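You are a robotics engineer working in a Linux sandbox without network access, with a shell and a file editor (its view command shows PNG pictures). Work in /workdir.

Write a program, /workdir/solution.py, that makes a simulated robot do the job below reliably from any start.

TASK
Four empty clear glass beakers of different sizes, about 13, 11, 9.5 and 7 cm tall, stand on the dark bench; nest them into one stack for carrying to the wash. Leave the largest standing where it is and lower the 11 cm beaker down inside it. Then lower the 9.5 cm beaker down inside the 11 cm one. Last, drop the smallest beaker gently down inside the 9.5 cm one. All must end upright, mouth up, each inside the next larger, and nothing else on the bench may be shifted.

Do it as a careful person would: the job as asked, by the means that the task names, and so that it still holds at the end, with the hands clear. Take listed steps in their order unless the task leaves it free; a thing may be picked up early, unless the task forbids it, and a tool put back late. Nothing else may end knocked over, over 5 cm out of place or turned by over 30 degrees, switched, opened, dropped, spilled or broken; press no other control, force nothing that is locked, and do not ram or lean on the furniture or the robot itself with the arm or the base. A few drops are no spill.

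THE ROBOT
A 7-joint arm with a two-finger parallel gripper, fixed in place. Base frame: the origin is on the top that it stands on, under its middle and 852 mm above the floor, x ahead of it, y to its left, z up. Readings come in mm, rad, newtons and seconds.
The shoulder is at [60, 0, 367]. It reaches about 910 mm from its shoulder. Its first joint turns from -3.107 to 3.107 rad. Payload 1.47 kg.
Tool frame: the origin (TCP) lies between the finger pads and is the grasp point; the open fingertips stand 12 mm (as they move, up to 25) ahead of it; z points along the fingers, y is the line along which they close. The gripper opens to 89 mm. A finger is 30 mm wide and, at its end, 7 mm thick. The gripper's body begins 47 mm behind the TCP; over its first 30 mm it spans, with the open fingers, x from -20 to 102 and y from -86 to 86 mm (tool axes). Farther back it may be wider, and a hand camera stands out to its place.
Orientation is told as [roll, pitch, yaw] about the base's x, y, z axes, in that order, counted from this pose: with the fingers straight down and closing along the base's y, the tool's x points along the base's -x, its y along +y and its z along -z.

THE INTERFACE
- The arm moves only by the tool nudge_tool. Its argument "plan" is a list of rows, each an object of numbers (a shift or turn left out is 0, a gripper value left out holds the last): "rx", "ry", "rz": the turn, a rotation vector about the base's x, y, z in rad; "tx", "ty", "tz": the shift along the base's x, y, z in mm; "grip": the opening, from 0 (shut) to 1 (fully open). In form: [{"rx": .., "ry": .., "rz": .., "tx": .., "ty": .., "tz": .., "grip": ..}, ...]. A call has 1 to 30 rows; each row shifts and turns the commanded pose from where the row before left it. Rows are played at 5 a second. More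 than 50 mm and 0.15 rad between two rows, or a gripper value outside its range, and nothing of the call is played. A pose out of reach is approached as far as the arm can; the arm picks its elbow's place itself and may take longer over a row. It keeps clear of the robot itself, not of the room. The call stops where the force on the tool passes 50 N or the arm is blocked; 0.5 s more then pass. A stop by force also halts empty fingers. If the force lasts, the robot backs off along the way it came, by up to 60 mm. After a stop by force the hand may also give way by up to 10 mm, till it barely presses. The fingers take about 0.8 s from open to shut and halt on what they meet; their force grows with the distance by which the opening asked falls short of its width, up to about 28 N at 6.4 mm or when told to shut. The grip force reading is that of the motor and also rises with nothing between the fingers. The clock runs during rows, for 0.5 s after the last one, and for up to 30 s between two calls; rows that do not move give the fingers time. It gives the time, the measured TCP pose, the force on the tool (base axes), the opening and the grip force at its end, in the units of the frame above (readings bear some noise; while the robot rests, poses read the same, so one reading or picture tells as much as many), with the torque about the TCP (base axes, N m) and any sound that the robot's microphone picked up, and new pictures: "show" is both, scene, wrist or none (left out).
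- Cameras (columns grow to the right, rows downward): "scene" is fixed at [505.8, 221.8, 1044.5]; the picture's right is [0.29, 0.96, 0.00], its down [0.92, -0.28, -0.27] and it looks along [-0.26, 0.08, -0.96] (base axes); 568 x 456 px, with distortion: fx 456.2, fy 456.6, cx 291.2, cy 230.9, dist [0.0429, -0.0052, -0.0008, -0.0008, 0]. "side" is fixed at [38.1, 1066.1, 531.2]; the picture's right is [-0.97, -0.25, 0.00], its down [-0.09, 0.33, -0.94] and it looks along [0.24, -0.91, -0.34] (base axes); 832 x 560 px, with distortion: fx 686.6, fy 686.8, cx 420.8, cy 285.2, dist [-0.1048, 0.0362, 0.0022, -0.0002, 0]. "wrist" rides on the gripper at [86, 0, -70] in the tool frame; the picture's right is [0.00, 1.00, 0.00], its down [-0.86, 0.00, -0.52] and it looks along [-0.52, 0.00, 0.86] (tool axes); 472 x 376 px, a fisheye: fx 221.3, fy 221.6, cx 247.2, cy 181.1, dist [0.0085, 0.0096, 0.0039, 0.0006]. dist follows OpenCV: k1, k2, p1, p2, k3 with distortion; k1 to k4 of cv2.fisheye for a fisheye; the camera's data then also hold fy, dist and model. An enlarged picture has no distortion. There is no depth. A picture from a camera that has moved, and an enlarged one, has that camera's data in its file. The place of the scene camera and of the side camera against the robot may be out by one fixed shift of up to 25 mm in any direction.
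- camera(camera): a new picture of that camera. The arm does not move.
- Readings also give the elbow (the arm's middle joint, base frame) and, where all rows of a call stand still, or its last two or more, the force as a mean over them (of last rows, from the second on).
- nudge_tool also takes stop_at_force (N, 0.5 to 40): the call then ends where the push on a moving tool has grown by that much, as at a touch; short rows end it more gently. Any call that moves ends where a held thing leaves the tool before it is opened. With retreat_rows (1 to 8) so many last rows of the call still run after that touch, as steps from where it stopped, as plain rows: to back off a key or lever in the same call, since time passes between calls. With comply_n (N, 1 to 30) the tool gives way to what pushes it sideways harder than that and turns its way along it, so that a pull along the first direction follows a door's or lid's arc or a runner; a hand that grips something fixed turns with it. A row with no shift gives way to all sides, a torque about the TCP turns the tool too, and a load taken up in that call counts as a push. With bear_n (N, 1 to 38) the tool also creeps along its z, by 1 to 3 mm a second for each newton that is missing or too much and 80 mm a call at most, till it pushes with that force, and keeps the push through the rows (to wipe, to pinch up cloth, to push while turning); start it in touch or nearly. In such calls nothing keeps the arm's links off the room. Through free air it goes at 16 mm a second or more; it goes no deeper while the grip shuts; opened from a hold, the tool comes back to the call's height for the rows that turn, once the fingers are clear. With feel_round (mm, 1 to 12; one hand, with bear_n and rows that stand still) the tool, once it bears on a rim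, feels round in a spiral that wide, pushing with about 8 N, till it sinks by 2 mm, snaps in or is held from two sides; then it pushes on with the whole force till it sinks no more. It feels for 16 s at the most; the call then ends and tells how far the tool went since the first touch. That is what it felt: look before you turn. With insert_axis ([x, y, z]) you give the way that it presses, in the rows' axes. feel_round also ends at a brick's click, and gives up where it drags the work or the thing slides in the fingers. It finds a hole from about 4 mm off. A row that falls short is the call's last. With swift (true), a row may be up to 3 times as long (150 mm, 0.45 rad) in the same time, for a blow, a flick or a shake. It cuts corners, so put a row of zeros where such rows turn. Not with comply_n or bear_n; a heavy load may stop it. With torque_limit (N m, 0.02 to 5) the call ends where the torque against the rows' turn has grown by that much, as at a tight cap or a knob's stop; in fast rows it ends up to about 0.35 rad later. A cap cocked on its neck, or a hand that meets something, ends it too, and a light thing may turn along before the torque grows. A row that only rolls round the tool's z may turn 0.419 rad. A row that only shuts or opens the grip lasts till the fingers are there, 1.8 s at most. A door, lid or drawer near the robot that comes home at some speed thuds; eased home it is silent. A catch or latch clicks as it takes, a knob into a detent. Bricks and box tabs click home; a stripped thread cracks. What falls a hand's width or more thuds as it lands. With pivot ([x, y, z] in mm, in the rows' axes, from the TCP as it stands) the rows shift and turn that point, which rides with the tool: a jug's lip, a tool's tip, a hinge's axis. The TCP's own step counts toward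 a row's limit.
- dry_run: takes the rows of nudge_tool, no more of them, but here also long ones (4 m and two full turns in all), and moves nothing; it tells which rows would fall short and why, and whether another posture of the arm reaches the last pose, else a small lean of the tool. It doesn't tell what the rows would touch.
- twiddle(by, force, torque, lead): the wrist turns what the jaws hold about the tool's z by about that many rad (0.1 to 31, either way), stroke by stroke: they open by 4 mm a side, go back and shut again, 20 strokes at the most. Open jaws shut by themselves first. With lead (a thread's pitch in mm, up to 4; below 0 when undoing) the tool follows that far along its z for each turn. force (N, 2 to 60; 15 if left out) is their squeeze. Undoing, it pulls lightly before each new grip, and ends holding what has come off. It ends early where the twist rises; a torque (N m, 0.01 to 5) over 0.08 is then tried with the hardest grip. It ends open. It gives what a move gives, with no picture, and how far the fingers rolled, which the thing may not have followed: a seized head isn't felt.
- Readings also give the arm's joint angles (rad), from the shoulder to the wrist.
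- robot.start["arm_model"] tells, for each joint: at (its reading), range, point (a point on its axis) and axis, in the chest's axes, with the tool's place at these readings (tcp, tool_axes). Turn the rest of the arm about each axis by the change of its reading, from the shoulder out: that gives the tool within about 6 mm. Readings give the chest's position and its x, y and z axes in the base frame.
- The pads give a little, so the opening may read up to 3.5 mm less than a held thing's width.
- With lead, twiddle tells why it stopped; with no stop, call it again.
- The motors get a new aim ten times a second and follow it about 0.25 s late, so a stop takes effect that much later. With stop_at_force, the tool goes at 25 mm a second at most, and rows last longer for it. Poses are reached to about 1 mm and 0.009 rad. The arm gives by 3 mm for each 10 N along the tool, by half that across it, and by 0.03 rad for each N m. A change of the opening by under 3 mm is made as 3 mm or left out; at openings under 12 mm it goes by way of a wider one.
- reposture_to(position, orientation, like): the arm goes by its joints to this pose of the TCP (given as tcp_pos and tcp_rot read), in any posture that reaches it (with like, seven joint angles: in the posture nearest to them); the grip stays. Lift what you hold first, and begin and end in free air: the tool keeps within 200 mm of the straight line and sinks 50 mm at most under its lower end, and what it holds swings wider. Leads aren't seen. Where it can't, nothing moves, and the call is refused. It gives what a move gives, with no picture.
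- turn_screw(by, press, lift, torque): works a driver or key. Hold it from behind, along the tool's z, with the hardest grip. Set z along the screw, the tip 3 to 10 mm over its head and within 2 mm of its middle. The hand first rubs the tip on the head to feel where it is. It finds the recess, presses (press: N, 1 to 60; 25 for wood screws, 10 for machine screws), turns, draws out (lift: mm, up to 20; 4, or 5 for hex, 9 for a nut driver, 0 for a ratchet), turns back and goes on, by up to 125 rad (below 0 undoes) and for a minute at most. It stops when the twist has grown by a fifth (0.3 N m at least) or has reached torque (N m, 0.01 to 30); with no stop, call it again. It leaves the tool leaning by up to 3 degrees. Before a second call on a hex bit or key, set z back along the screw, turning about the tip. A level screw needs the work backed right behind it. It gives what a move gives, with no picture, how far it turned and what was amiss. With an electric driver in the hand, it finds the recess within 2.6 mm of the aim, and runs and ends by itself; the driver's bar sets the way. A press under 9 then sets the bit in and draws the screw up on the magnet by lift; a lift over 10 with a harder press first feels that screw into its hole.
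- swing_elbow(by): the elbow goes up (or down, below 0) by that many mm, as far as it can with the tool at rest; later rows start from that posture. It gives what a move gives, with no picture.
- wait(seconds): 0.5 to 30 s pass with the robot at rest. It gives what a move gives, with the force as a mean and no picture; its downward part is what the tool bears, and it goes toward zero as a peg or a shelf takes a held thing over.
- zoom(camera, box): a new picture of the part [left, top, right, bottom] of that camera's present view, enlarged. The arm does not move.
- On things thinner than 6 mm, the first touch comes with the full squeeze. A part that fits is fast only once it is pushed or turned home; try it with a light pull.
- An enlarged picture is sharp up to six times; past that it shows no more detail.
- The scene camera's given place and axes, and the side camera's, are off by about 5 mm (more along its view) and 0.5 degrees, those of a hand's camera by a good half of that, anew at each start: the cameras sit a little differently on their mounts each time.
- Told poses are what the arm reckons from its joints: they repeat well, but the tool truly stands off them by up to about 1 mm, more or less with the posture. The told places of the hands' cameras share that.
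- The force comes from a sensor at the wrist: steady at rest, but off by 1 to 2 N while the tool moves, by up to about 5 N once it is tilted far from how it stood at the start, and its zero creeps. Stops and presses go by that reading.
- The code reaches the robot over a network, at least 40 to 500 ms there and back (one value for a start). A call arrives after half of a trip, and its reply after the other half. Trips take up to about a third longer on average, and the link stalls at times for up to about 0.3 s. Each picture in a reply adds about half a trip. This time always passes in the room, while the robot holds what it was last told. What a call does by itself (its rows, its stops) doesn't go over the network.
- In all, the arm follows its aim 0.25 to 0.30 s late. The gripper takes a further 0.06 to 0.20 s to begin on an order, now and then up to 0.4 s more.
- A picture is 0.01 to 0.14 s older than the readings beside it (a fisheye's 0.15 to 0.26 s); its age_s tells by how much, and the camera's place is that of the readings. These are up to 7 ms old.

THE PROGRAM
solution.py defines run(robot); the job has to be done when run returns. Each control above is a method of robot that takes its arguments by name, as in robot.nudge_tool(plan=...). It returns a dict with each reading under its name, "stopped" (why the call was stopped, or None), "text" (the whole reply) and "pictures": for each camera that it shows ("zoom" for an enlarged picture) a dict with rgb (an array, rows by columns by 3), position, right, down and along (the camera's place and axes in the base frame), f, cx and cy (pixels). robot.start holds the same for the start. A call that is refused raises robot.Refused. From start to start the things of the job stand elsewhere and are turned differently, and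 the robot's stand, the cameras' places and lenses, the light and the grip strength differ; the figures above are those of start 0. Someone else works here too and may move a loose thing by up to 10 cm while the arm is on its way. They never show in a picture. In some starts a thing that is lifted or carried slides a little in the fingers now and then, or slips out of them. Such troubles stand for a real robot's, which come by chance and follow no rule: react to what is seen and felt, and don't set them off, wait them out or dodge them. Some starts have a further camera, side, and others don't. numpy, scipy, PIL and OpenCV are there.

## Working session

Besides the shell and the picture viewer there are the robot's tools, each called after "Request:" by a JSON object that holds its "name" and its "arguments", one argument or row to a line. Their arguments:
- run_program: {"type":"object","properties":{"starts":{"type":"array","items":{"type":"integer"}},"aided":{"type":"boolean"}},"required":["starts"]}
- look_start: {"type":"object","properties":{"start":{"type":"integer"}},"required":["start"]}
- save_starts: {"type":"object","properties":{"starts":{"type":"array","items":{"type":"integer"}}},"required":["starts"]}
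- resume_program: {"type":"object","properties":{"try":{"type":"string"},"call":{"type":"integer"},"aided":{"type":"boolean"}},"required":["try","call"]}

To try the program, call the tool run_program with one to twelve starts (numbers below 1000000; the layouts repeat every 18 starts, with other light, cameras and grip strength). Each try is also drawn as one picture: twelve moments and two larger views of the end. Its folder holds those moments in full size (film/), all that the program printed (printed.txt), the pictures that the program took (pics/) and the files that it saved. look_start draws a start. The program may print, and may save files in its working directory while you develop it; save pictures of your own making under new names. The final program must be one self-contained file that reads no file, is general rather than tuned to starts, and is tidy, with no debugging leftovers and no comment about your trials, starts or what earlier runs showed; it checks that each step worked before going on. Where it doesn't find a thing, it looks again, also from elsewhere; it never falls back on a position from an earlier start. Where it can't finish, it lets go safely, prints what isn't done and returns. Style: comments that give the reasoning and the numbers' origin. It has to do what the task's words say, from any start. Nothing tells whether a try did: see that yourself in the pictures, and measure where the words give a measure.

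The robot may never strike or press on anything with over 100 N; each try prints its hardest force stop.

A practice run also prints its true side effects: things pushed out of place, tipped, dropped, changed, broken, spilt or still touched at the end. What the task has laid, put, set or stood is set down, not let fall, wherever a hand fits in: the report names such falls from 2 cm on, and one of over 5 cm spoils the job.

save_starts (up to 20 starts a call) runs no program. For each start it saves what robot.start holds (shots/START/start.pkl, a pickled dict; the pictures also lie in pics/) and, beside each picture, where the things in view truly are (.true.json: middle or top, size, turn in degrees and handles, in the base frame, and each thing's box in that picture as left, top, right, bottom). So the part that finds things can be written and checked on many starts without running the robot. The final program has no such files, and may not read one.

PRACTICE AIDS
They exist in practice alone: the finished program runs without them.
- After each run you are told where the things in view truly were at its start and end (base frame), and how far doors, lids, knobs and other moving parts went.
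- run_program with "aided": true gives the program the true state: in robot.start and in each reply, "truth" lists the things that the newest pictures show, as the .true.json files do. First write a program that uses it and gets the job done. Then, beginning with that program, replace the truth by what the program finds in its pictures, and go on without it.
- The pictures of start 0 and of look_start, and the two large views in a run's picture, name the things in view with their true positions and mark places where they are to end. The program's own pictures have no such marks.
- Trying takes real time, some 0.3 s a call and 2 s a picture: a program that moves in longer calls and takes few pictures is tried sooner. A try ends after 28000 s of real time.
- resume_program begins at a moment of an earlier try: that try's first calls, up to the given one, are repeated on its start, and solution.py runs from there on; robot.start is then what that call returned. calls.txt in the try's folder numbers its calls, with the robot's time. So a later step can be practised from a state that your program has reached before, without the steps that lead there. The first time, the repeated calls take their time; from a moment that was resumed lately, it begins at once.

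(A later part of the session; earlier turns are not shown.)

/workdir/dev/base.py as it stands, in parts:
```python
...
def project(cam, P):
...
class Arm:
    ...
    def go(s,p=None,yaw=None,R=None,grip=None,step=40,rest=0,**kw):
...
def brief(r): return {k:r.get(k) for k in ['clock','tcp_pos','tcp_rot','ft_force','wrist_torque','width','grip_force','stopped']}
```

View /tmp/a.png

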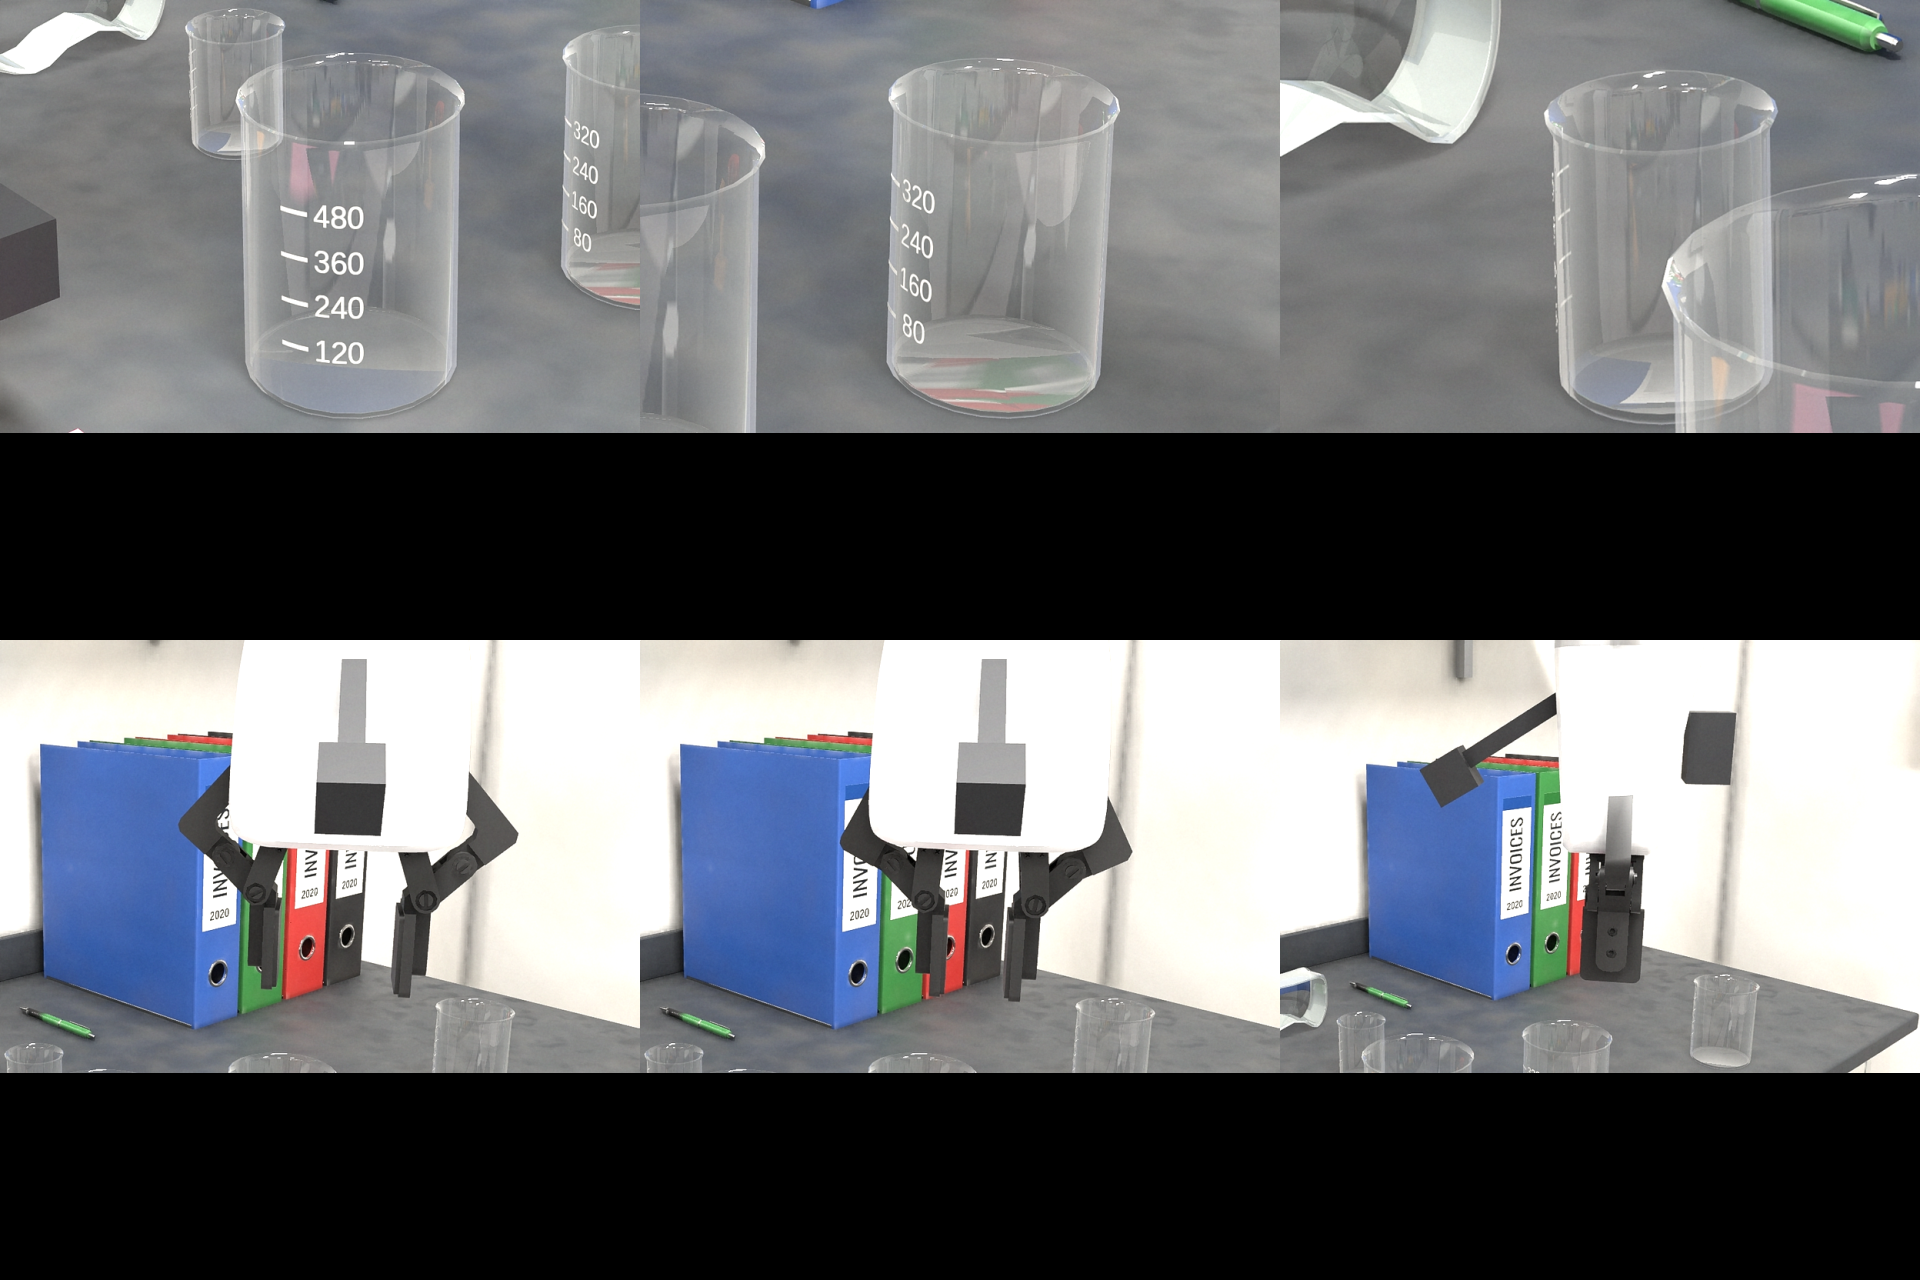

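View /tmp/b.png

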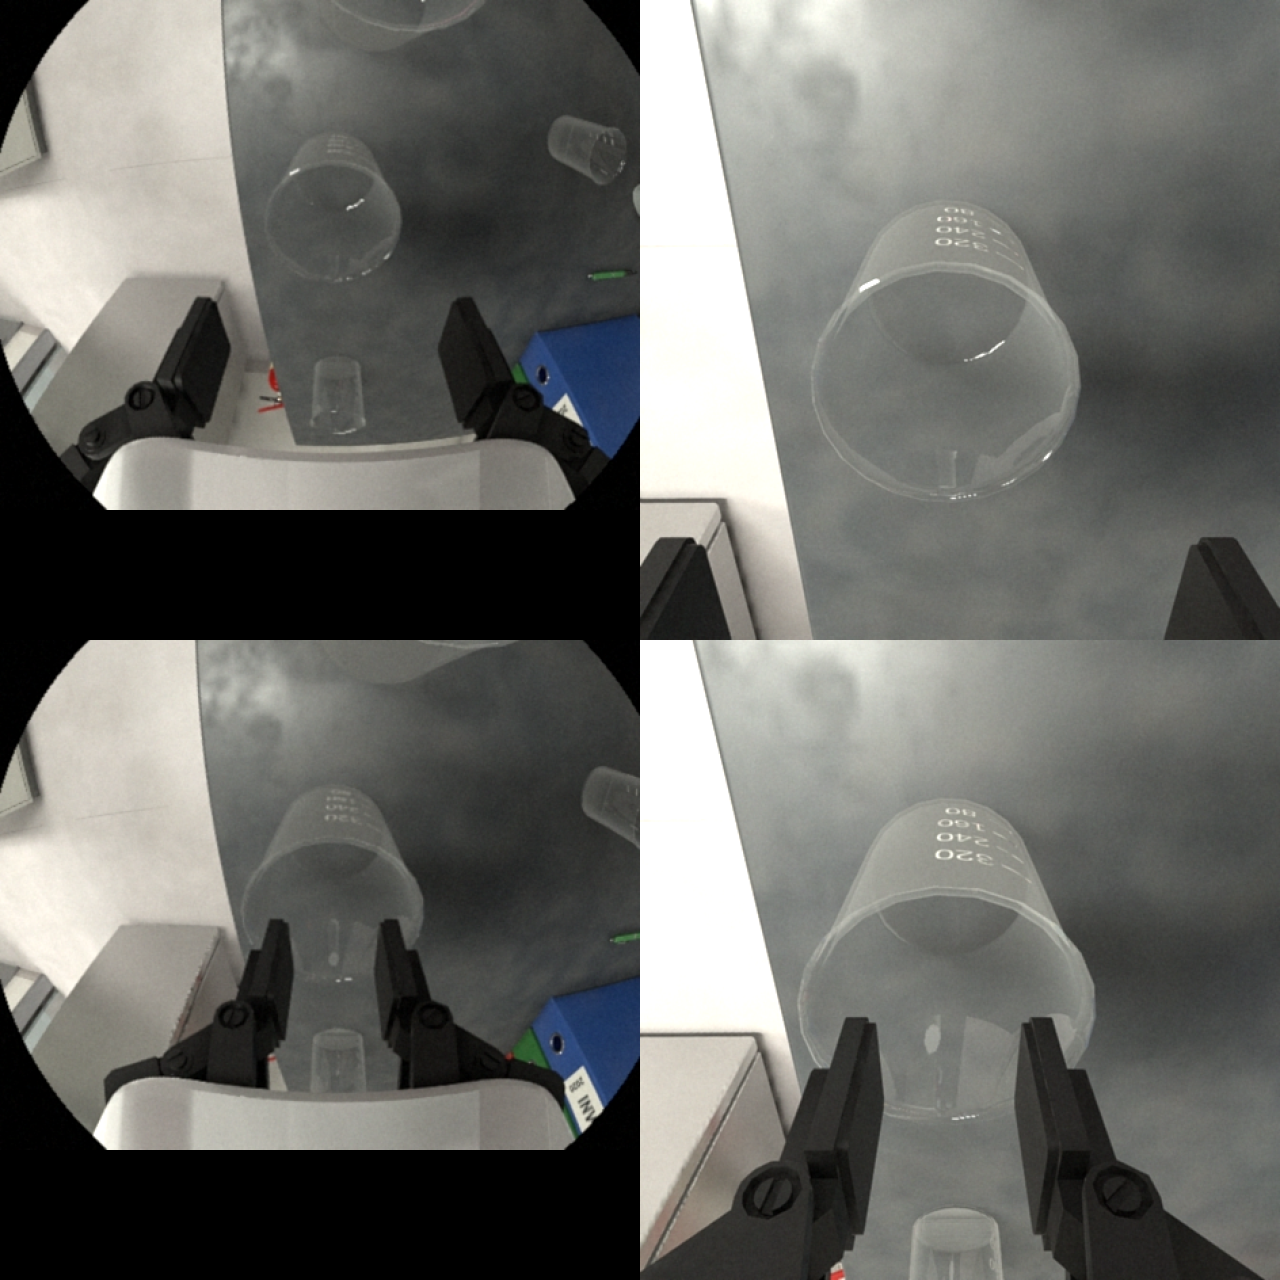

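```bash
cd /workdir && cat dev/base.py > solution.py; cat >> solution.py <<'EOF'
def box(cam,c,half):
    u=project(cam,c); s=half*cam['f']/np.linalg.norm(np.array(c)-cam['position'])
    h,w=cam['rgb'].shape[:2]
    return [int(max(0,u[0]-s)),int(max(0,u[1]-s)),int(min(w,u[0]+s)),int(min(h,u[1]+s))]
def run(robot):
    a=Arm(robot); side=robot.start['pictures']['side']; out={}
    z0=-6
    T=np.array([273,-150.])
    B=[(434,-182,111,30,30,60),(733,-178,95,28,20,48),(378,67,70,18,0,30)]
    for i,(x,y,h,dep,w0,w1) in enumerate(B):
        r=a.go([x,y,220],0,grip=w0/89,rest=5); print('above',brief(r), r.get('mean force'))
        r=a.go([x,y,z0+h+35])
        r=a.go([x,y,z0+h+23-dep],stop_at_force=4); print('in',brief(r))
        for w in np.arange(w0+12,w1+1,4):
            r=a.go(grip=w/89,rest=3); print('  open',w,brief(r))
        out[f'g{i}']=robot.zoom(camera='side',box=box(side,[x,y,z0+h],90))['pictures']['zoom']
        r=a.go([x,y,z0+h+23-dep+150],step=20,rest=5,show='wrist'); print('lift',brief(r), r.get('mean force')); out[f'w{i}']=r['pictures']['wrist']
        print([t for t in r['truth'] if 'centre' in t])
        r=a.go([*T,z0+h+23-dep+140],step=25,rest=3,show='wrist'); out[f'v{i}']=r['pictures']['wrist']
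        print([t for t in r['truth'] if 'centre' in t])
        r=a.go([*T,z0+h+23-dep],step=5,stop_at_force=3); print('down',brief(r), 'bottom at', r['tcp_pos'][2]-(z0+h+23-dep))
        print(r['text'])
        r=robot.zoom(camera='side',box=box(side,[*T,100],110)); out[f'd{i}']=r['pictures']['zoom']
        print([t for t in r['truth'] if 'centre' in t])
        r=a.go(grip=w0/89,rest=5); print('rel',brief(r), r['text'][-100:])
        r=a.go([*T,220],step=20)
    pickle.dump(out,open('out.pkl','wb'))
EOF
```

```text
(no output)
```

Request:
{"name": "run_program", "arguments": {
  "starts": [8],
  "aided": true
}}

```text
start 8: the program ran to its end; ended at 117 s after 45 calls; force stops 0; side effects: none; picture: runs/003_start8/film.png
truly, at the start (base frame, mm): glass beaker middle [434.0, -182.0, 49.0], turned -176.0 degrees; beaker top [273.0, -150.0, -2.0], turned -126.0 degrees; dirty glass beaker middle [733.0, -178.0, 41.0], turned 136.0 degrees; beaker top [434.0, -182.0, -2.0], turned -176.0 degrees; glass beaker middle [378.0, 67.0, 29.0], turned 154.0 degrees; dirty beaker top [733.0, -178.0, -2.0], turned 136.0 degrees; glass beaker middle [273.0, -150.0, 57.0], turned -126.0 degrees
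truly, at the end (base frame, mm): glass beaker middle [273.0, -149.0, 53.0], turned -176.0 degrees; beaker top [274.0, -149.0, -2.0], turned -126.0 degrees; dirty glass beaker middle [273.0, -148.0, 49.0], turned 140.0 degrees; beaker top [273.0, -149.0, 2.0], turned -176.0 degrees; glass beaker middle [276.0, -150.0, 41.0], turned 150.0 degrees; dirty beaker top [273.0, -148.0, 6.0], turned 140.0 degrees; glass beaker middle [274.0, -149.0, 57.0], turned -126.0 degrees; rubber stamp middle [169.0, 17.0, 33.0], turned 0.0 degrees; batch card middle [89.0, -154.0, -5.0], turned 0.0 degrees
truly, parts that move: sixth assay bench cabinet top drawer slides from 0 (shut) to 430 (open) mm: 0 at the start, 0 to 0 on the way, 0 at the end; stapler arm turns from 0 (shut) to 9 (open) degrees: -0 at the start, -0 to -0 on the way, -0 at the end
ine, as far along as the tool got
down {'clock': 112.1, 'tcp_pos': [273.1, -150.6, 95.0], 'tcp_rot': [0.002, 0.002, 0.004], 'ft_force': [-0.1, 0.0, -0.2], 'wrist_torque': [-0.01, -0.01, 0.0], 'width': 27.4, 'grip_force': 0.1, 'stopped': "stopped in row 25: the force on the tool changed by as much as was asked; the commanded pose now lies on the row's line, as far along as the tool got"} bottom at 26.0
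clock: 112.1
tcp_pos: [273.1, -150.6, 95.0]
tcp_rot: [0.002, 0.002, 0.004]
ft_force: [-0.1, 0.0, -0.2]
wrist_torque: [-0.01, -0.01, 0.0]
width: 27.4
grip_force: 0.1
joint angles: [-1.143, -0.047, 0.567, 2.979, 0.127, 0.206, 2.436]
elbow: [98.0, -16.2, 662.0]
joints allow a turn about the tool's z of: [0.698, -5.585]
chest position: [-0.1, 0.1, 367.2]
chest axes: [[1.0, 0.0, 0.0], [0.0, 1.0, 0.0], [0.0, 0.0, 1.0]]
stopped in row 25: the force on the tool changed by as much as was asked; the commanded pose now lies on the row's line, as far along as the tool got
[{'name': 'glass beaker', 'centre': [273.0, -149.0, 53.0], 'size': [86.0, 82.0, 111.0], 'yaw': -176.0, 'tilt': 0, 'foot_top_z': [-2.0, 109.0]}, {'name': 'dirty glass beaker', 'centre': [273.0, -148.0, 49.0], 'size': [74.0, 70.0, 95.0], 'yaw': 140.0, 'tilt': 0, 'foot_top_z': [2.0, 97.0]}, {'name': 'glass beaker', 'centre': [274.0, -151.0, 54.0], 'size': [56.0, 53.0, 70.0], 'yaw': 153.0, 'tilt': 1, 'foot_top_z': [18.0, 89.0]}, {'name': 'glass beaker', 'centre': [274.0, -149.0, 57.0], 'size': [98.0, 94.0, 127.0], 'yaw': -126.0, 'tilt': 0, 'foot_top_z': [-6.0, 121.0]}, {'name': 'batch card', 'centre': [89.0, -154.0, -5.0], 'size': [127.0, 76.0, 2.0], 'yaw': 0.0, 'tilt': 0, 'foot_top_z': [-6.0, -4.0]}, {'name': 'rubber stamp', 'centre': [169.0, 17.0, 33.0], 'size': [62.0, 32.0, 78.0], 'yaw': 0.0, 'tilt': 0, 'foot_top_z': [-6.0, 72.0], 'handles': [[169.0, 17.0, 54.0]]}, {'name': 'safety goggles', 'centre': [386.0, 298.0, 31.0], 'size': [164.0, 159.0, 76.0], 'yaw': 0.0, 'tilt': 1, 'foot_top_z': [-8.0, 70.0]}, {'name': 'stapler arm', 'centre': [118.0, 267.0, 35.0], 'handles': [[79.0, 253.0, 50.0]], 'moves': 'turns', 'axis': [0.35, -0.94, 0.0], 'pivot': [172.0, 287.0, 18.0], 'now': -0.0, 'shut_open': [0.0, 9.0]}]
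rel {'clock': 114.8, 'tcp_pos': [273.2, -150.6, 94.9], 'tcp_rot': [0.002, 0.002, 0.004], 'ft_force': [0.1, 0.1, 0.1], 'wrist_torque': [0.0, 0.01, 0.0], 'width': 0.0, 'grip_force': 21.7, 'stopped': None} ]
chest position: [-0.1, 0.1, 367.2]
chest axes: [[1.0, 0.0, 0.0], [0.0, 1.0, 0.0], [0.0, 0.0, 1.0]]
```

```bash
cd /workdir && grep -E "^(above|in|  open|lift|down|rel)" runs/003_start8/printed.txt | sed -e "s/'tcp_rot[^]]*\],//; s/'//g; s/the commanded pose.*got//" | cut -c1-220; grep -o "'centre': [^}]*'size': \[\(86\|74\|56\)[^}]*" runs/003_start8/printed.txt | cut -c1-130 | sort -u;  python3 -c "
import pickle,numpy as np,cv2
o=pickle.load(open('runs/003_start8/out.pkl','rb'))
def f(k,g=1.7):
    a=np.clip(o[k]['rgb'].astype(float)*g,0,255).astype(np.uint8)[...,::-1]; s=376/a.shape[0]; a=cv2.resize(a,None,fx=s,fy=s,interpolation=cv2.INTER_AREA); b=np.zeros((376,560,3),np.uint8); b[:a.shape[0],:a.shape[1]]=a[:,:560]; return b
cv2.imwrite('/tmp/a.png',np.vstack([np.hstack([f(k+str(i)) for i in range(3)]) for k in 'gwd']))
"
```

```text
above {clock: 3.2, tcp_pos: [433.9, -181.8, 219.7],  ft_force: [0.0, -0.4, 0.1], wrist_torque: [0.06, -0.01, 0.0], width: 30.4, grip_force: 0.1, stopped: None} [0.08, -0.11, -0.1]
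in {clock: 6.5, tcp_pos: [434.0, -181.5, 97.2],  ft_force: [-0.2, 0.0, 0.1], wrist_torque: [0.01, -0.03, 0.01], width: 30.4, grip_force: 0.1, stopped: None}
  open 42 {clock: 8.2, tcp_pos: [434.2, -181.6, 98.3],  ft_force: [-0.3, 0.1, 0.1], wrist_torque: [0.0, -0.04, 0.0], width: 41.4, grip_force: 0.1, stopped: None}
  open 46 {clock: 9.8, tcp_pos: [434.2, -181.7, 98.2],  ft_force: [0.0, -0.4, 0.0], wrist_torque: [0.04, -0.02, 0.0], width: 45.6, grip_force: 0.0, stopped: None}
  open 50 {clock: 11.4, tcp_pos: [434.1, -181.6, 98.1],  ft_force: [-0.2, 0.0, -0.1], wrist_torque: [-0.01, 0.0, 0.01], width: 47.5, grip_force: 0.0, stopped: None}
  open 54 {clock: 17.6, tcp_pos: [434.2, -181.6, 98.0],  ft_force: [0.1, -0.4, -0.2], wrist_torque: [0.04, -0.02, -0.01], width: 49.0, grip_force: 0.1, stopped: None}
  open 58 {clock: 23.8, tcp_pos: [434.4, -181.5, 97.5],  ft_force: [-0.1, -0.2, -1.4], wrist_torque: [0.04, -0.01, 0.0], width: 54.0, grip_force: 0.1, stopped: None}
lift {clock: 27.1, tcp_pos: [434.4, -181.2, 247.6],  ft_force: [0.0, -0.2, -1.4], wrist_torque: [0.03, 0.0, 0.0], width: 54.0, grip_force: 0.1, stopped: None} [-0.29, -0.01, -1.36]
down {clock: 36.5, tcp_pos: [274.8, -150.0, 101.9],  ft_force: [0.2, -0.5, 0.3], wrist_torque: [0.05, -0.05, -0.02], width: 54.0, grip_force: 0.1, stopped: "stopped in row 28: the force on the tool changed by as much as 
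rel {clock: 39.2, tcp_pos: [272.8, -149.7, 101.8],  ft_force: [0.1, 0.1, -0.1], wrist_torque: [0.0, 0.01, 0.0], width: 29.6, grip_force: 0.1, stopped: None} ]
above {clock: 45.0, tcp_pos: [731.1, -177.3, 219.9],  ft_force: [-0.1, -0.1, -0.1], wrist_torque: [0.02, -0.03, 0.0], width: 19.8, grip_force: 0.1, stopped: None} [0.06, -0.11, 0.24]
in {clock: 48.6, tcp_pos: [731.2, -177.1, 84.2],  ft_force: [-0.2, -0.1, 0.4], wrist_torque: [0.03, -0.03, 0.0], width: 19.8, grip_force: 0.1, stopped: None}
  open 32 {clock: 50.2, tcp_pos: [731.2, -177.1, 84.2],  ft_force: [-0.3, 0.2, 0.2], wrist_torque: [-0.03, -0.05, 0.0], width: 31.5, grip_force: 0.1, stopped: None}
  open 36 {clock: 52.0, tcp_pos: [731.2, -177.1, 84.2],  ft_force: [-0.4, 0.0, 0.2], wrist_torque: [0.0, -0.08, -0.01], width: 35.0, grip_force: 0.0, stopped: None}
  open 40 {clock: 53.7, tcp_pos: [731.2, -177.2, 84.1],  ft_force: [-0.3, -0.3, 0.1], wrist_torque: [0.0, -0.01, -0.01], width: 36.1, grip_force: 0.1, stopped: None}
  open 44 {clock: 59.9, tcp_pos: [731.2, -177.3, 84.1],  ft_force: [-0.3, 0.1, 0.4], wrist_torque: [-0.05, -0.06, -0.01], width: 39.5, grip_force: 0.0, stopped: None}
  open 48 {clock: 66.1, tcp_pos: [731.2, -177.3, 83.7],  ft_force: [-0.1, 0.0, -0.9], wrist_torque: [-0.01, -0.01, -0.01], width: 43.3, grip_force: 0.1, stopped: None}
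lift {clock: 69.4, tcp_pos: [730.8, -177.3, 234.0],  ft_force: [0.0, 0.0, -1.1], wrist_torque: [0.0, -0.01, 0.0], width: 43.3, grip_force: 0.1, stopped: None} [-0.2, -0.09, -0.78]
down {clock: 80.5, tcp_pos: [271.0, -148.7, 99.3],  ft_force: [0.0, 0.0, -0.4], wrist_torque: [-0.01, -0.02, 0.0], width: 42.2, grip_force: 0.1, stopped: "stopped in row 27: the force on the tool changed by as much as wa
rel {clock: 83.2, tcp_pos: [271.2, -148.6, 100.3],  ft_force: [-0.1, 0.1, 0.4], wrist_torque: [-0.02, -0.02, 0.01], width: 20.5, grip_force: 0.0, stopped: None} ]
above {clock: 88.3, tcp_pos: [378.4, 66.6, 220.2],  ft_force: [-0.2, 0.2, 0.1], wrist_torque: [-0.02, -0.03, 0.0], width: 0.0, grip_force: 20.8, stopped: None} [-0.07, 0.2, 0.14]
in {clock: 91.7, tcp_pos: [378.7, 67.1, 69.9],  ft_force: [-0.1, 0.1, 0.4], wrist_torque: [-0.01, -0.02, 0.0], width: 0.0, grip_force: 20.9, stopped: None}
  open 12 {clock: 93.5, tcp_pos: [378.6, 67.1, 69.9],  ft_force: [-0.1, -0.1, 0.5], wrist_torque: [0.01, -0.01, 0.0], width: 12.2, grip_force: 0.0, stopped: None}
  open 16 {clock: 95.1, tcp_pos: [378.6, 67.1, 69.8],  ft_force: [0.0, 0.3, 0.4], wrist_torque: [-0.06, 0.0, 0.0], width: 16.0, grip_force: 0.0, stopped: None}
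  open 20 {clock: 96.7, tcp_pos: [378.7, 67.0, 69.9],  ft_force: [0.0, 0.0, 0.9], wrist_torque: [0.0, 0.02, 0.0], width: 18.6, grip_force: 0.0, stopped: None}
  open 24 {clock: 98.3, tcp_pos: [378.6, 67.0, 69.9],  ft_force: [-0.3, -0.1, 0.8], wrist_torque: [-0.01, 0.01, 0.01], width: 22.8, grip_force: 0.1, stopped: None}
  open 28 {clock: 99.9, tcp_pos: [378.6, 67.0, 69.9],  ft_force: [0.0, 0.1, 0.5], wrist_torque: [-0.01, 0.04, 0.0], width: 27.4, grip_force: 0.1, stopped: None}
lift {clock: 103.3, tcp_pos: [378.1, 67.3, 220.1],  ft_force: [-0.3, 0.0, -0.3], wrist_torque: [0.01, -0.05, 0.0], width: 27.7, grip_force: 0.1, stopped: None} [-0.26, 0.08, -0.14]
down {clock: 112.1, tcp_pos: [273.1, -150.6, 95.0],  ft_force: [-0.1, 0.0, -0.2], wrist_torque: [-0.01, -0.01, 0.0], width: 27.4, grip_force: 0.1, stopped: "stopped in row 25: the force on the tool changed by as much as 
rel {clock: 114.8, tcp_pos: [273.2, -150.6, 94.9],  ft_force: [0.1, 0.1, 0.1], wrist_torque: [0.0, 0.01, 0.0], width: 0.0, grip_force: 21.7, stopped: None} ]
'centre': [272.0, -148.0, 57.0], 'size': [74.0, 70.0, 95.0], 'yaw': 137.0, 'tilt': 0, 'foot_top_z': [9.0, 105.0]
'centre': [273.0, -148.0, 183.0], 'size': [74.0, 70.0, 95.0], 'yaw': 137.0, 'tilt': 0, 'foot_top_z': [135.0, 230.0]
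'centre': [273.0, -148.0, 49.0], 'size': [74.0, 70.0, 95.0], 'yaw': 140.0, 'tilt': 0, 'foot_top_z': [2.0, 97.0]
'centre': [273.0, -149.0, 190.0], 'size': [86.0, 82.0, 111.0], 'yaw': -177.0, 'tilt': 0, 'foot_top_z': [134.0, 245.0]
'centre': [273.0, -149.0, 53.0], 'size': [86.0, 82.0, 111.0], 'yaw': -176.0, 'tilt': 0, 'foot_top_z': [-2.0, 109.0]
'centre': [273.0, -150.0, 169.0], 'size': [56.0, 53.0, 70.0], 'yaw': 153.0, 'tilt': 0, 'foot_top_z': [133.0, 204.0]
'centre': [274.0, -150.0, 53.0], 'size': [86.0, 82.0, 111.0], 'yaw': -177.0, 'tilt': 0, 'foot_top_z': [-2.0, 109.0]
'centre': [274.0, -151.0, 54.0], 'size': [56.0, 53.0, 70.0], 'yaw': 153.0, 'tilt': 1, 'foot_top_z': [18.0, 89.0]
'centre': [378.0, 67.0, 179.0], 'size': [56.0, 53.0, 70.0], 'yaw': 153.0, 'tilt': 0, 'foot_top_z': [144.0, 214.0]
'centre': [378.0, 67.0, 29.0], 'size': [56.0, 53.0, 70.0], 'yaw': 154.0, 'tilt': 0, 'foot_top_z': [-6.0, 64.0]
'centre': [434.0, -181.0, 200.0], 'size': [86.0, 82.0, 111.0], 'yaw': -177.0, 'tilt': 0, 'foot_top_z': [144.0, 255.0]
'centre': [732.0, -177.0, 192.0], 'size': [74.0, 70.0, 95.0], 'yaw': 137.0, 'tilt': 0, 'foot_top_z': [144.0, 240.0]
'centre': [733.0, -178.0, 41.0], 'size': [74.0, 70.0, 95.0], 'yaw': 136.0, 'tilt': 0, 'foot_top_z': [-6.0, 89.0]
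```

View /tmp/a.png

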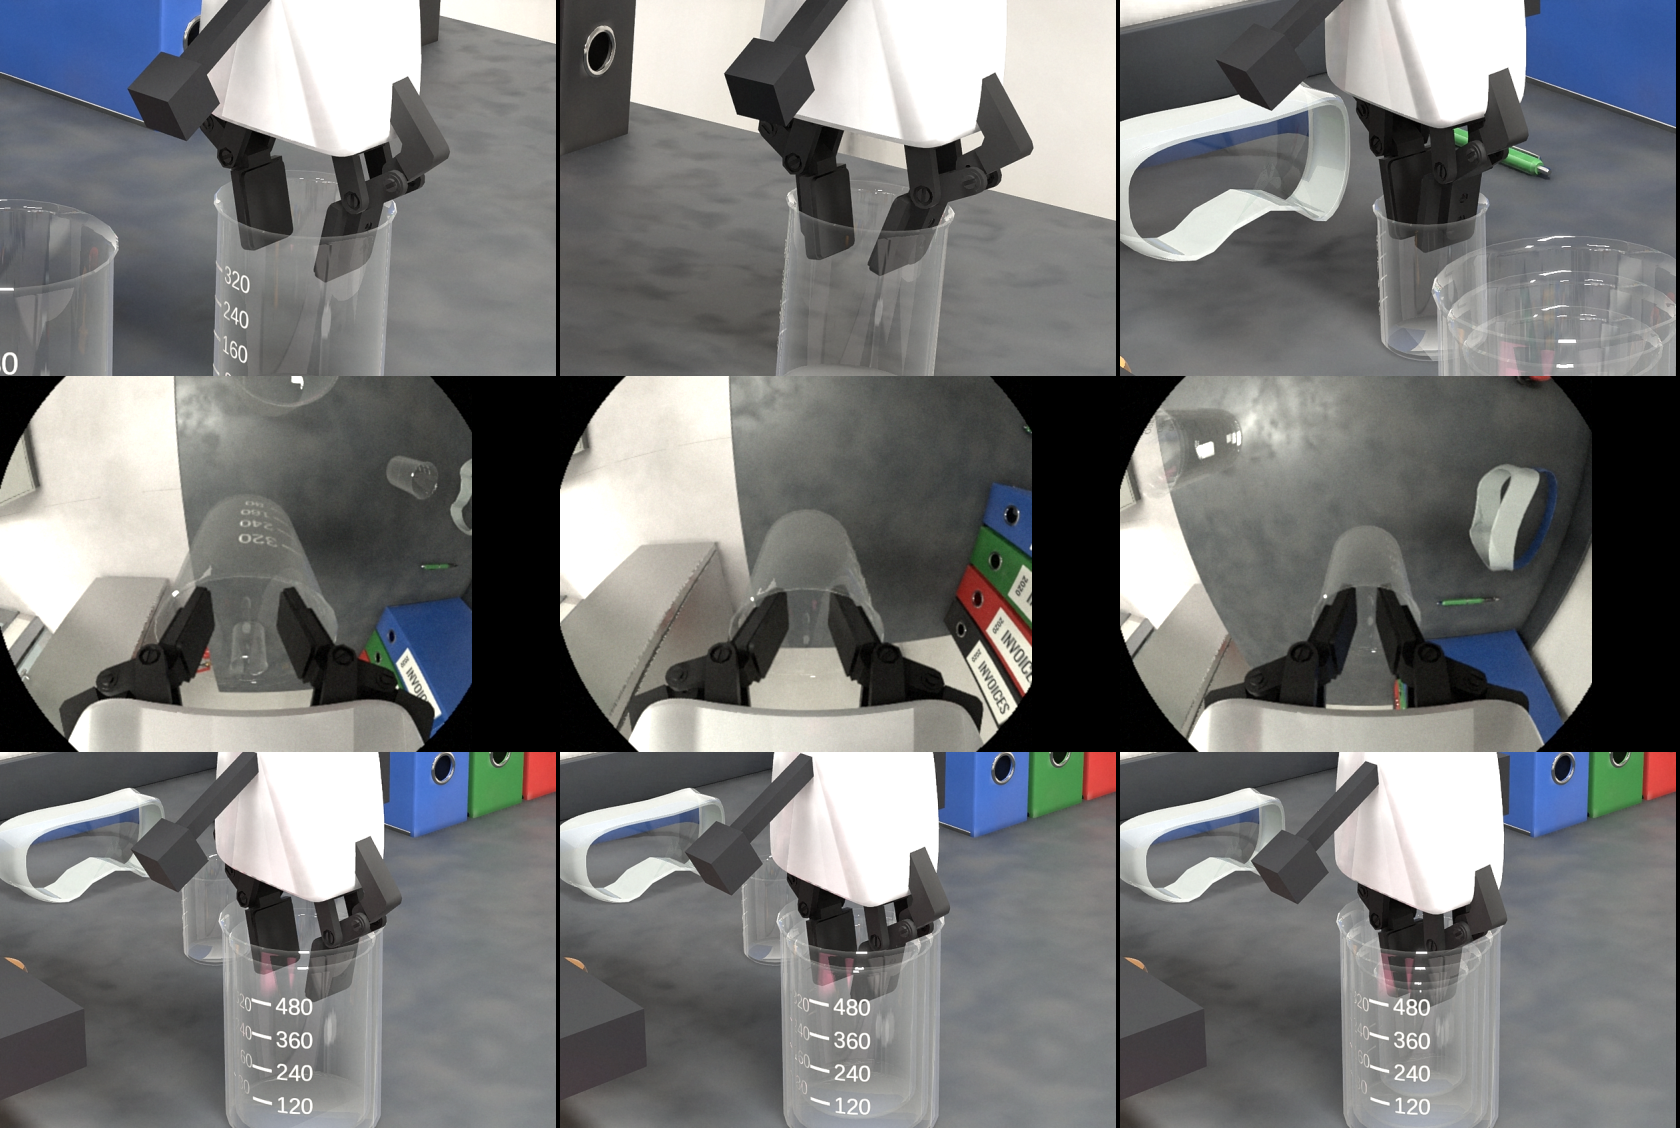

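Request:
{"name": "save_starts", "arguments": {
  "starts": [18,19,20,21,22,23,24,25,26,27,28,29,30,31,32,33,34,35]
}}

```text
shots/18: start.pkl, pics/000_scene.true.json, pics/000_wrist.true.json, pics/000_side.true.json
shots/19: start.pkl, pics/000_scene.true.json, pics/000_wrist.true.json, pics/000_side.true.json
shots/20: start.pkl, pics/000_scene.true.json, pics/000_wrist.true.json, pics/000_side.true.json
shots/21: start.pkl, pics/000_scene.true.json, pics/000_wrist.true.json, pics/000_side.true.json
shots/22: start.pkl, pics/000_scene.true.json, pics/000_wrist.true.json, pics/000_side.true.json
shots/23: start.pkl, pics/000_scene.true.json, pics/000_wrist.true.json, pics/000_side.true.json
shots/24: start.pkl, pics/000_scene.true.json, pics/000_wrist.true.json, pics/000_side.true.json
shots/25: start.pkl, pics/000_scene.true.json, pics/000_wrist.true.json, pics/000_side.true.json
shots/26: start.pkl, pics/000_scene.true.json, pics/000_wrist.true.json, pics/000_side.true.json
shots/27: start.pkl, pics/000_scene.true.json, pics/000_wrist.true.json, pics/000_side.true.json
shots/28: start.pkl, pics/000_scene.true.json, pics/000_wrist.true.json, pics/000_side.true.json
shots/29: start.pkl, pics/000_scene.true.json, pics/000_wrist.true.json, pics/000_side.true.json
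shots/30: start.pkl, pics/000_scene.true.json, pics/000_wrist.true.json, pics/000_side.true.json
shots/31: start.pkl, pics/000_scene.true.json, pics/000_wrist.true.json, pics/000_side.true.json
shots/32: start.pkl, pics/000_scene.true.json, pics/000_wrist.true.json, pics/000_side.true.json
shots/33: start.pkl, pics/000_scene.true.json, pics/000_wrist.true.json, pics/000_side.true.json
shots/34: start.pkl, pics/000_scene.true.json, pics/000_wrist.true.json, pics/000_side.true.json
shots/35: start.pkl, pics/000_scene.true.json, pics/000_wrist.true.json, pics/000_side.true.json
```

```bash
cd /workdir && python3 -c "
import pickle,json,glob
import numpy as np
for i in range(18,36):
    s=pickle.load(open(f'shots/{i}/start.pkl','rb'))
    b=None
    for f in glob.glob(f'shots/{i}/pics/*.true.json'):
        for t in json.load(open(f))['things']:
            if t.get('size',[0])[0]==86 and 'beaker' in t['name']: b=t['centre']
    print(i,s['tcp_pos'],[ (c,p['rgb'].shape[:2],round(p['f']),p['position'].round().tolist()) for c,p in s['pictures'].items() if c!='wrist'],s['pictures']['wrist']['f'],b)
"
cat dev/base.py > solution.py; cat >> solution.py <<'EOF'
def tr(r,h):
    return [(t['centre'],t['tilt'],t['foot_top_z']) for t in r['truth'] if 'centre' in t and t.get('size',[0,0,0])[2]==h]
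def mf(r): return (r['tcp_pos'][2],r['width'],r.get('mean force'),r['clock'])
def run(robot):
    a=Arm(robot); z0=-6
    x,y,h=434,-182,111
    a.go([x,y,220],0,grip=30/89,rest=5)
    for dep,w in [(28,50),(28,52),(28,55),(28,60),(20,51),(20,54),(20,58),(20,64),(15,52),(15,56),(15,62),(8,59),(8,63),(8,70)]:
        r=a.go([x,y,z0+h+21-dep],step=15,rest=4); f0=mf(r)
        r=a.go(grip=w/89,rest=3); f1=mf(r)
        r=a.go([x,y,z0+h+21-dep+12],step=4,rest=5,show='wrist'); f2=mf(r); t1=tr(r,h)
        rows=[dict(tz=s*45) for s in (1,0,-1,0)*3]+[dict(ty=s*25) for s in (1,0,-1,0)]+[dict(tx=s*25) for s in (1,0,-1,0)]
        t2=None
        if t1[0][2][0]>z0+8:
            r=robot.nudge_tool(plan=rows,show='wrist'); t2=tr(r,h); 
            if r['stopped']: print(r['stopped']); a.p=np.array(r['tcp_pos'])
        print(dep,w,'\n ',f0,f1,f2,'\n ',t1,t2)
        r=a.go([x,y,z0+h+21-dep],step=4,stop_at_force=3)
        a.go(grip=30/89,rest=3)
        r=a.go([x,y,z0+h+40],show='wrist'); x,y=tr(r,h)[0][0][:2]
EOF
```

```text
18 [351.5, 312.3, 416.5] [('scene', (456, 568), 529, [143.0, 493.0, 1004.0]), ('side', (560, 832), 685, [68.0, 1003.0, 442.0])] 221.3 [440.0, 356.0, 54.0]
19 [405.4, 209.2, 359.5] [('scene', (456, 568), 551, [264.0, 643.0, 986.0]), ('side', (560, 832), 687, [-722.0, 709.0, 450.0])] 221.3 [326.0, 473.0, 51.0]
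20 [251.3, 316.7, 353.7] [('scene', (456, 568), 586, [291.0, 584.0, 923.0]), ('side', (560, 832), 652, [-386.0, 552.0, 368.0])] 221.3 [388.0, 496.0, 54.0]
21 [387.0, 61.9, 412.3] [('scene', (456, 568), 455, [305.0, 325.0, 995.0]), ('side', (560, 832), 579, [454.0, 1063.0, 381.0])] 221.3 [613.0, 516.0, 53.0]
22 [275.1, 344.5, 402.2] [('scene', (456, 568), 504, [359.0, 660.0, 1043.0]), ('side', (560, 832), 664, [332.0, 1175.0, 417.0])] 221.3 [514.0, 450.0, 51.0]
23 [386.3, 180.5, 401.3] [('scene', (456, 568), 486, [356.0, 248.0, 1038.0]), ('side', (560, 832), 631, [-181.0, 780.0, 463.0])] 221.3 [411.0, 361.0, 49.0]
24 [105.9, 467.4, 425.8] [('scene', (456, 568), 421, [564.0, 456.0, 946.0]), ('side', (560, 832), 631, [-386.0, 620.0, 449.0])] 221.3 [433.0, 511.0, 49.0]
25 [400.9, 230.5, 393.5] [('scene', (456, 568), 497, [370.0, 649.0, 947.0]), ('side', (560, 832), 636, [-413.0, 601.0, 383.0])] 221.3 [408.0, 399.0, 55.0]
26 [484.9, 12.4, 378.1] [('scene', (456, 568), 551, [633.0, -308.0, 1034.0]), ('side', (560, 832), 650, [-286.0, -556.0, 423.0])] 221.3 [434.0, -182.0, 52.0]
27 [405.7, 92.1, 365.3] [('scene', (456, 568), 405, [604.0, 292.0, 1030.0]), ('side', (560, 832), 687, [-149.0, 1357.0, 605.0])] 221.3 [308.0, 520.0, 49.0]
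28 [331.6, 387.8, 396.3] [('scene', (456, 568), 429, [413.0, 588.0, 1057.0]), ('side', (560, 832), 633, [-407.0, 721.0, 477.0])] 221.3 [568.0, 553.0, 50.0]
29 [-32.3, 533.0, 397.3] [('scene', (456, 568), 612, [218.0, 478.0, 1097.0]), ('side', (560, 832), 687, [59.0, 1181.0, 430.0])] 221.3 [358.0, 482.0, 47.0]
30 [159.2, 384.5, 418.5] [('scene', (456, 568), 506, [511.0, 215.0, 1010.0]), ('side', (560, 832), 611, [160.0, 1016.0, 486.0])] 221.3 [472.0, 485.0, 48.0]
31 [-3.3, 376.2, 393.3] [('scene', (456, 568), 538, [302.0, 133.0, 1009.0]), ('side', (560, 832), 618, [-208.0, 865.0, 516.0])] 221.3 [263.0, 442.0, 55.0]
32 [425.2, 286.9, 429.6] [('scene', (456, 568), 612, [286.0, 64.0, 1412.0]), ('side', (560, 832), 632, [-233.0, 866.0, 415.0])] 221.3 [429.0, 538.0, 55.0]
33 [352.2, 128.2, 433.7] [('scene', (456, 568), 612, [99.0, 286.0, 1042.0]), ('side', (560, 832), 537, [262.0, 1050.0, 469.0])] 221.3 [456.0, 504.0, 55.0]
34 [392.0, -7.7, 356.3] [('scene', (456, 568), 600, [278.0, 44.0, 977.0]), ('side', (560, 832), 615, [536.0, 890.0, 480.0])] 221.3 [542.0, 285.0, 49.0]
35 [294.3, -258.6, 411.3] [('scene', (456, 568), 501, [659.0, 125.0, 1087.0]), ('side', (560, 832), 633, [678.0, 767.0, 547.0])] 221.3 [364.0, 131.0, 51.0]
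```

Request:
{"name": "run_program", "arguments": {
  "starts": [8],
  "aided": true
}}

```text
start 8: the program ran to its end; ended at 228 s after 99 calls; force stops 0; side effects: none; picture: runs/005_start8/film.png
truly, at the start (base frame, mm): glass beaker middle [434.0, -182.0, 49.0], turned -176.0 degrees; beaker top [273.0, -150.0, -2.0], turned -126.0 degrees; dirty glass beaker middle [733.0, -178.0, 41.0], turned 136.0 degrees; beaker top [434.0, -182.0, -2.0], turned -176.0 degrees; glass beaker middle [378.0, 67.0, 29.0], turned 154.0 degrees; dirty beaker top [733.0, -178.0, -2.0], turned 136.0 degrees; glass beaker middle [273.0, -150.0, 57.0], turned -126.0 degrees
truly, at the end (base frame, mm): glass beaker middle [425.0, -179.0, 49.0], turned 178.0 degrees; beaker top [273.0, -150.0, -2.0], turned -126.0 degrees; dirty glass beaker middle [733.0, -178.0, 41.0], turned 136.0 degrees; beaker top [425.0, -179.0, -2.0], turned 178.0 degrees; glass beaker middle [378.0, 67.0, 29.0], turned 154.0 degrees; dirty beaker top [733.0, -178.0, -2.0], turned 136.0 degrees; glass beaker middle [273.0, -150.0, 57.0], turned -126.0 degrees; rubber stamp middle [169.0, 17.0, 33.0], turned 0.0 degrees; batch card middle [89.0, -154.0, -5.0], turned 0.0 degrees; sixth assay bench cabinet top drawer middle [669.0, -68.0, -209.0], slid to 0.0 (shut 0.0, open 430.0)
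truly, parts that move: sixth assay bench cabinet top drawer slides from 0 (shut) to 430 (open) mm: 0 at the start, 0 to 0 on the way, 0 at the end
(104.9, 49.8, [-0.02, -0.06, -0.37], 82.4) (116.3, 49.8, [-0.16, -0.02, -1.21], 84.6) 
  [([435.0, -181.0, 61.0], 0, [5.0, 117.0])] [([435.0, -181.0, 61.0], 0, [5.0, 117.0])]
20 54 
  (104.6, 29.6, [-0.07, 0.05, 0.06], 95.4) (104.2, 52.4, [-0.04, 0.03, -0.91], 97.2) (116.1, 52.4, [-0.13, 0.05, -1.33], 99.4) 
  [([435.0, -181.0, 61.0], 0, [6.0, 117.0])] [([435.0, -181.0, 62.0], 0, [6.0, 118.0])]
20 58 
  (105.1, 29.6, [-0.01, -0.03, 0.1], 110.2) (104.6, 56.2, [-0.06, 0.06, -0.94], 112.3) (116.5, 56.2, [-0.27, 0.1, -1.38], 114.5) 
  [([435.0, -181.0, 62.0], 0, [7.0, 118.0])] [([435.0, -181.0, 63.0], 0, [7.0, 118.0])]
20 64 
  (104.7, 30.4, [-0.01, 0.03, 0.16], 125.5) (104.3, 63.5, [-0.09, 0.05, -0.91], 127.5) (116.2, 63.5, [-0.12, 0.09, -1.39], 129.7) 
  [([435.0, -181.0, 64.0], 0, [8.0, 120.0])] [([435.0, -181.0, 63.0], 0, [8.0, 119.0])]
15 52 
  (109.5, 30.0, [-0.11, 0.09, 0.28], 140.5) (109.1, 51.3, [-0.17, 0.19, -0.61], 142.3) (121.5, 51.3, [-0.27, 0.1, -1.26], 144.5) 
  [([436.0, -181.0, 62.0], 0, [6.0, 117.0])] [([436.0, -181.0, 61.0], 0, [6.0, 117.0])]
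15 56 
  (110.2, 30.0, [0.09, 0.05, 0.03], 155.3) (109.7, 55.1, [0.03, 0.11, -0.93], 157.4) (121.5, 55.1, [-0.27, 0.18, -1.4], 159.6) 
  [([436.0, -181.0, 62.0], 0, [6.0, 117.0])] [([436.0, -181.0, 62.0], 0, [6.0, 117.0])]
15 62 
  (109.5, 29.6, [-0.06, 0.06, 0.14], 170.5) (109.5, 61.9, [-0.17, 0.1, -0.86], 172.3) (121.7, 61.9, [-0.11, 0.19, -1.48], 174.6) 
  [([437.0, -181.0, 63.0], 0, [7.0, 119.0])] [([436.0, -181.0, 62.0], 0, [6.0, 118.0])]
8 59 
  (117.4, 29.6, [-0.12, 0.09, 0.06], 185.2) (116.9, 58.5, [-0.13, 0.17, -0.88], 187.0) (128.4, 58.5, [-0.08, 0.2, -1.3], 189.2) 
  [([436.0, -180.0, 62.0], 0, [6.0, 118.0])] [([435.0, -182.0, 49.0], 0, [-6.0, 105.0])]
STOP stopped in row 3: the force on the tool changed by as much as was asked; the commanded pose now lies on the row's line, as far along as the tool got
8 63 
  (118.0, 29.6, [0.0, 0.05, 0.19], 199.7) (117.6, 62.7, [-0.08, 0.04, -0.81], 201.5) (129.4, 62.7, [-0.17, 0.19, -1.37], 203.7) 
  [([436.0, -195.0, 64.0], 0, [8.0, 119.0])] [([424.0, -187.0, 49.0], 0, [-6.0, 105.0])]
STOP stopped in row 3: the force on the tool changed by as much as was asked; the commanded pose now lies on the row's line, as far along as the tool got
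8 70 
  (118.3, 30.0, [-0.02, 0.2, 0.19], 214.3) (118.3, 70.7, [0.05, 0.26, 0.15], 216.3) (129.4, 70.3, [-0.09, 0.18, -1.27], 218.5) 
  [([423.0, -170.0, 60.0], 0, [4.0, 116.0])] [([423.0, -171.0, 60.0], 0, [4.0, 116.0])]
```

```bash
cd /workdir && head -15 runs/005_start8/printed.txt; tail -5 runs/005_start8/calls.txt | cut -c1-200
```

```text
28 50 
  (97.9, 30.4, [-0.01, 0.07, 0.09], 6.4) (97.8, 47.5, [-0.42, -0.1, -0.05], 8.2) (109.2, 47.5, [-0.01, -0.03, -1.55], 10.5) 
  [([434.0, -181.0, 61.0], 0, [5.0, 116.0])] [([434.0, -182.0, 60.0], 0, [5.0, 116.0])]
28 52 
  (97.2, 30.4, [-0.15, -0.08, 0.07], 21.5) (97.2, 47.5, [-0.48, -0.21, 0.1], 27.7) (108.7, 47.5, [-0.1, -0.01, -1.52], 29.9) 
  [([435.0, -182.0, 61.0], 0, [6.0, 117.0])] [([435.0, -181.0, 62.0], 0, [6.0, 117.0])]
28 55 
  (97.5, 30.4, [-0.06, -0.06, 0.03], 41.1) (97.3, 49.8, [-0.31, 0.0, -0.46], 47.3) (108.4, 49.8, [-0.13, -0.1, -1.33], 49.5) 
  [([435.0, -181.0, 61.0], 0, [5.0, 116.0])] [([435.0, -180.0, 61.0], 0, [5.0, 116.0])]
28 60 
  (96.5, 30.0, [-0.09, -0.08, 0.23], 61.0) (96.0, 52.4, [-0.1, 0.02, -0.99], 67.2) (108.7, 52.4, [-0.1, -0.16, -1.35], 69.4) 
  [([435.0, -181.0, 62.0], 0, [6.0, 118.0])] [([436.0, -180.0, 62.0], 0, [6.0, 117.0])]
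20 51 
  (105.2, 30.0, [0.13, 0.04, 0.04], 80.6) (104.9, 49.8, [-0.02, -0.06, -0.37], 82.4) (116.3, 49.8, [-0.16, -0.02, -1.21], 84.6) 
  [([435.0, -181.0, 61.0], 0, [5.0, 117.0])] [([435.0, -181.0, 61.0], 0, [5.0, 117.0])]
95 218.5 s nudge_tool
96 223.2 s nudge_tool
97 224.4 s nudge_tool
98 226.9 s nudge_tool
99 227.8 s nudge_tool
```

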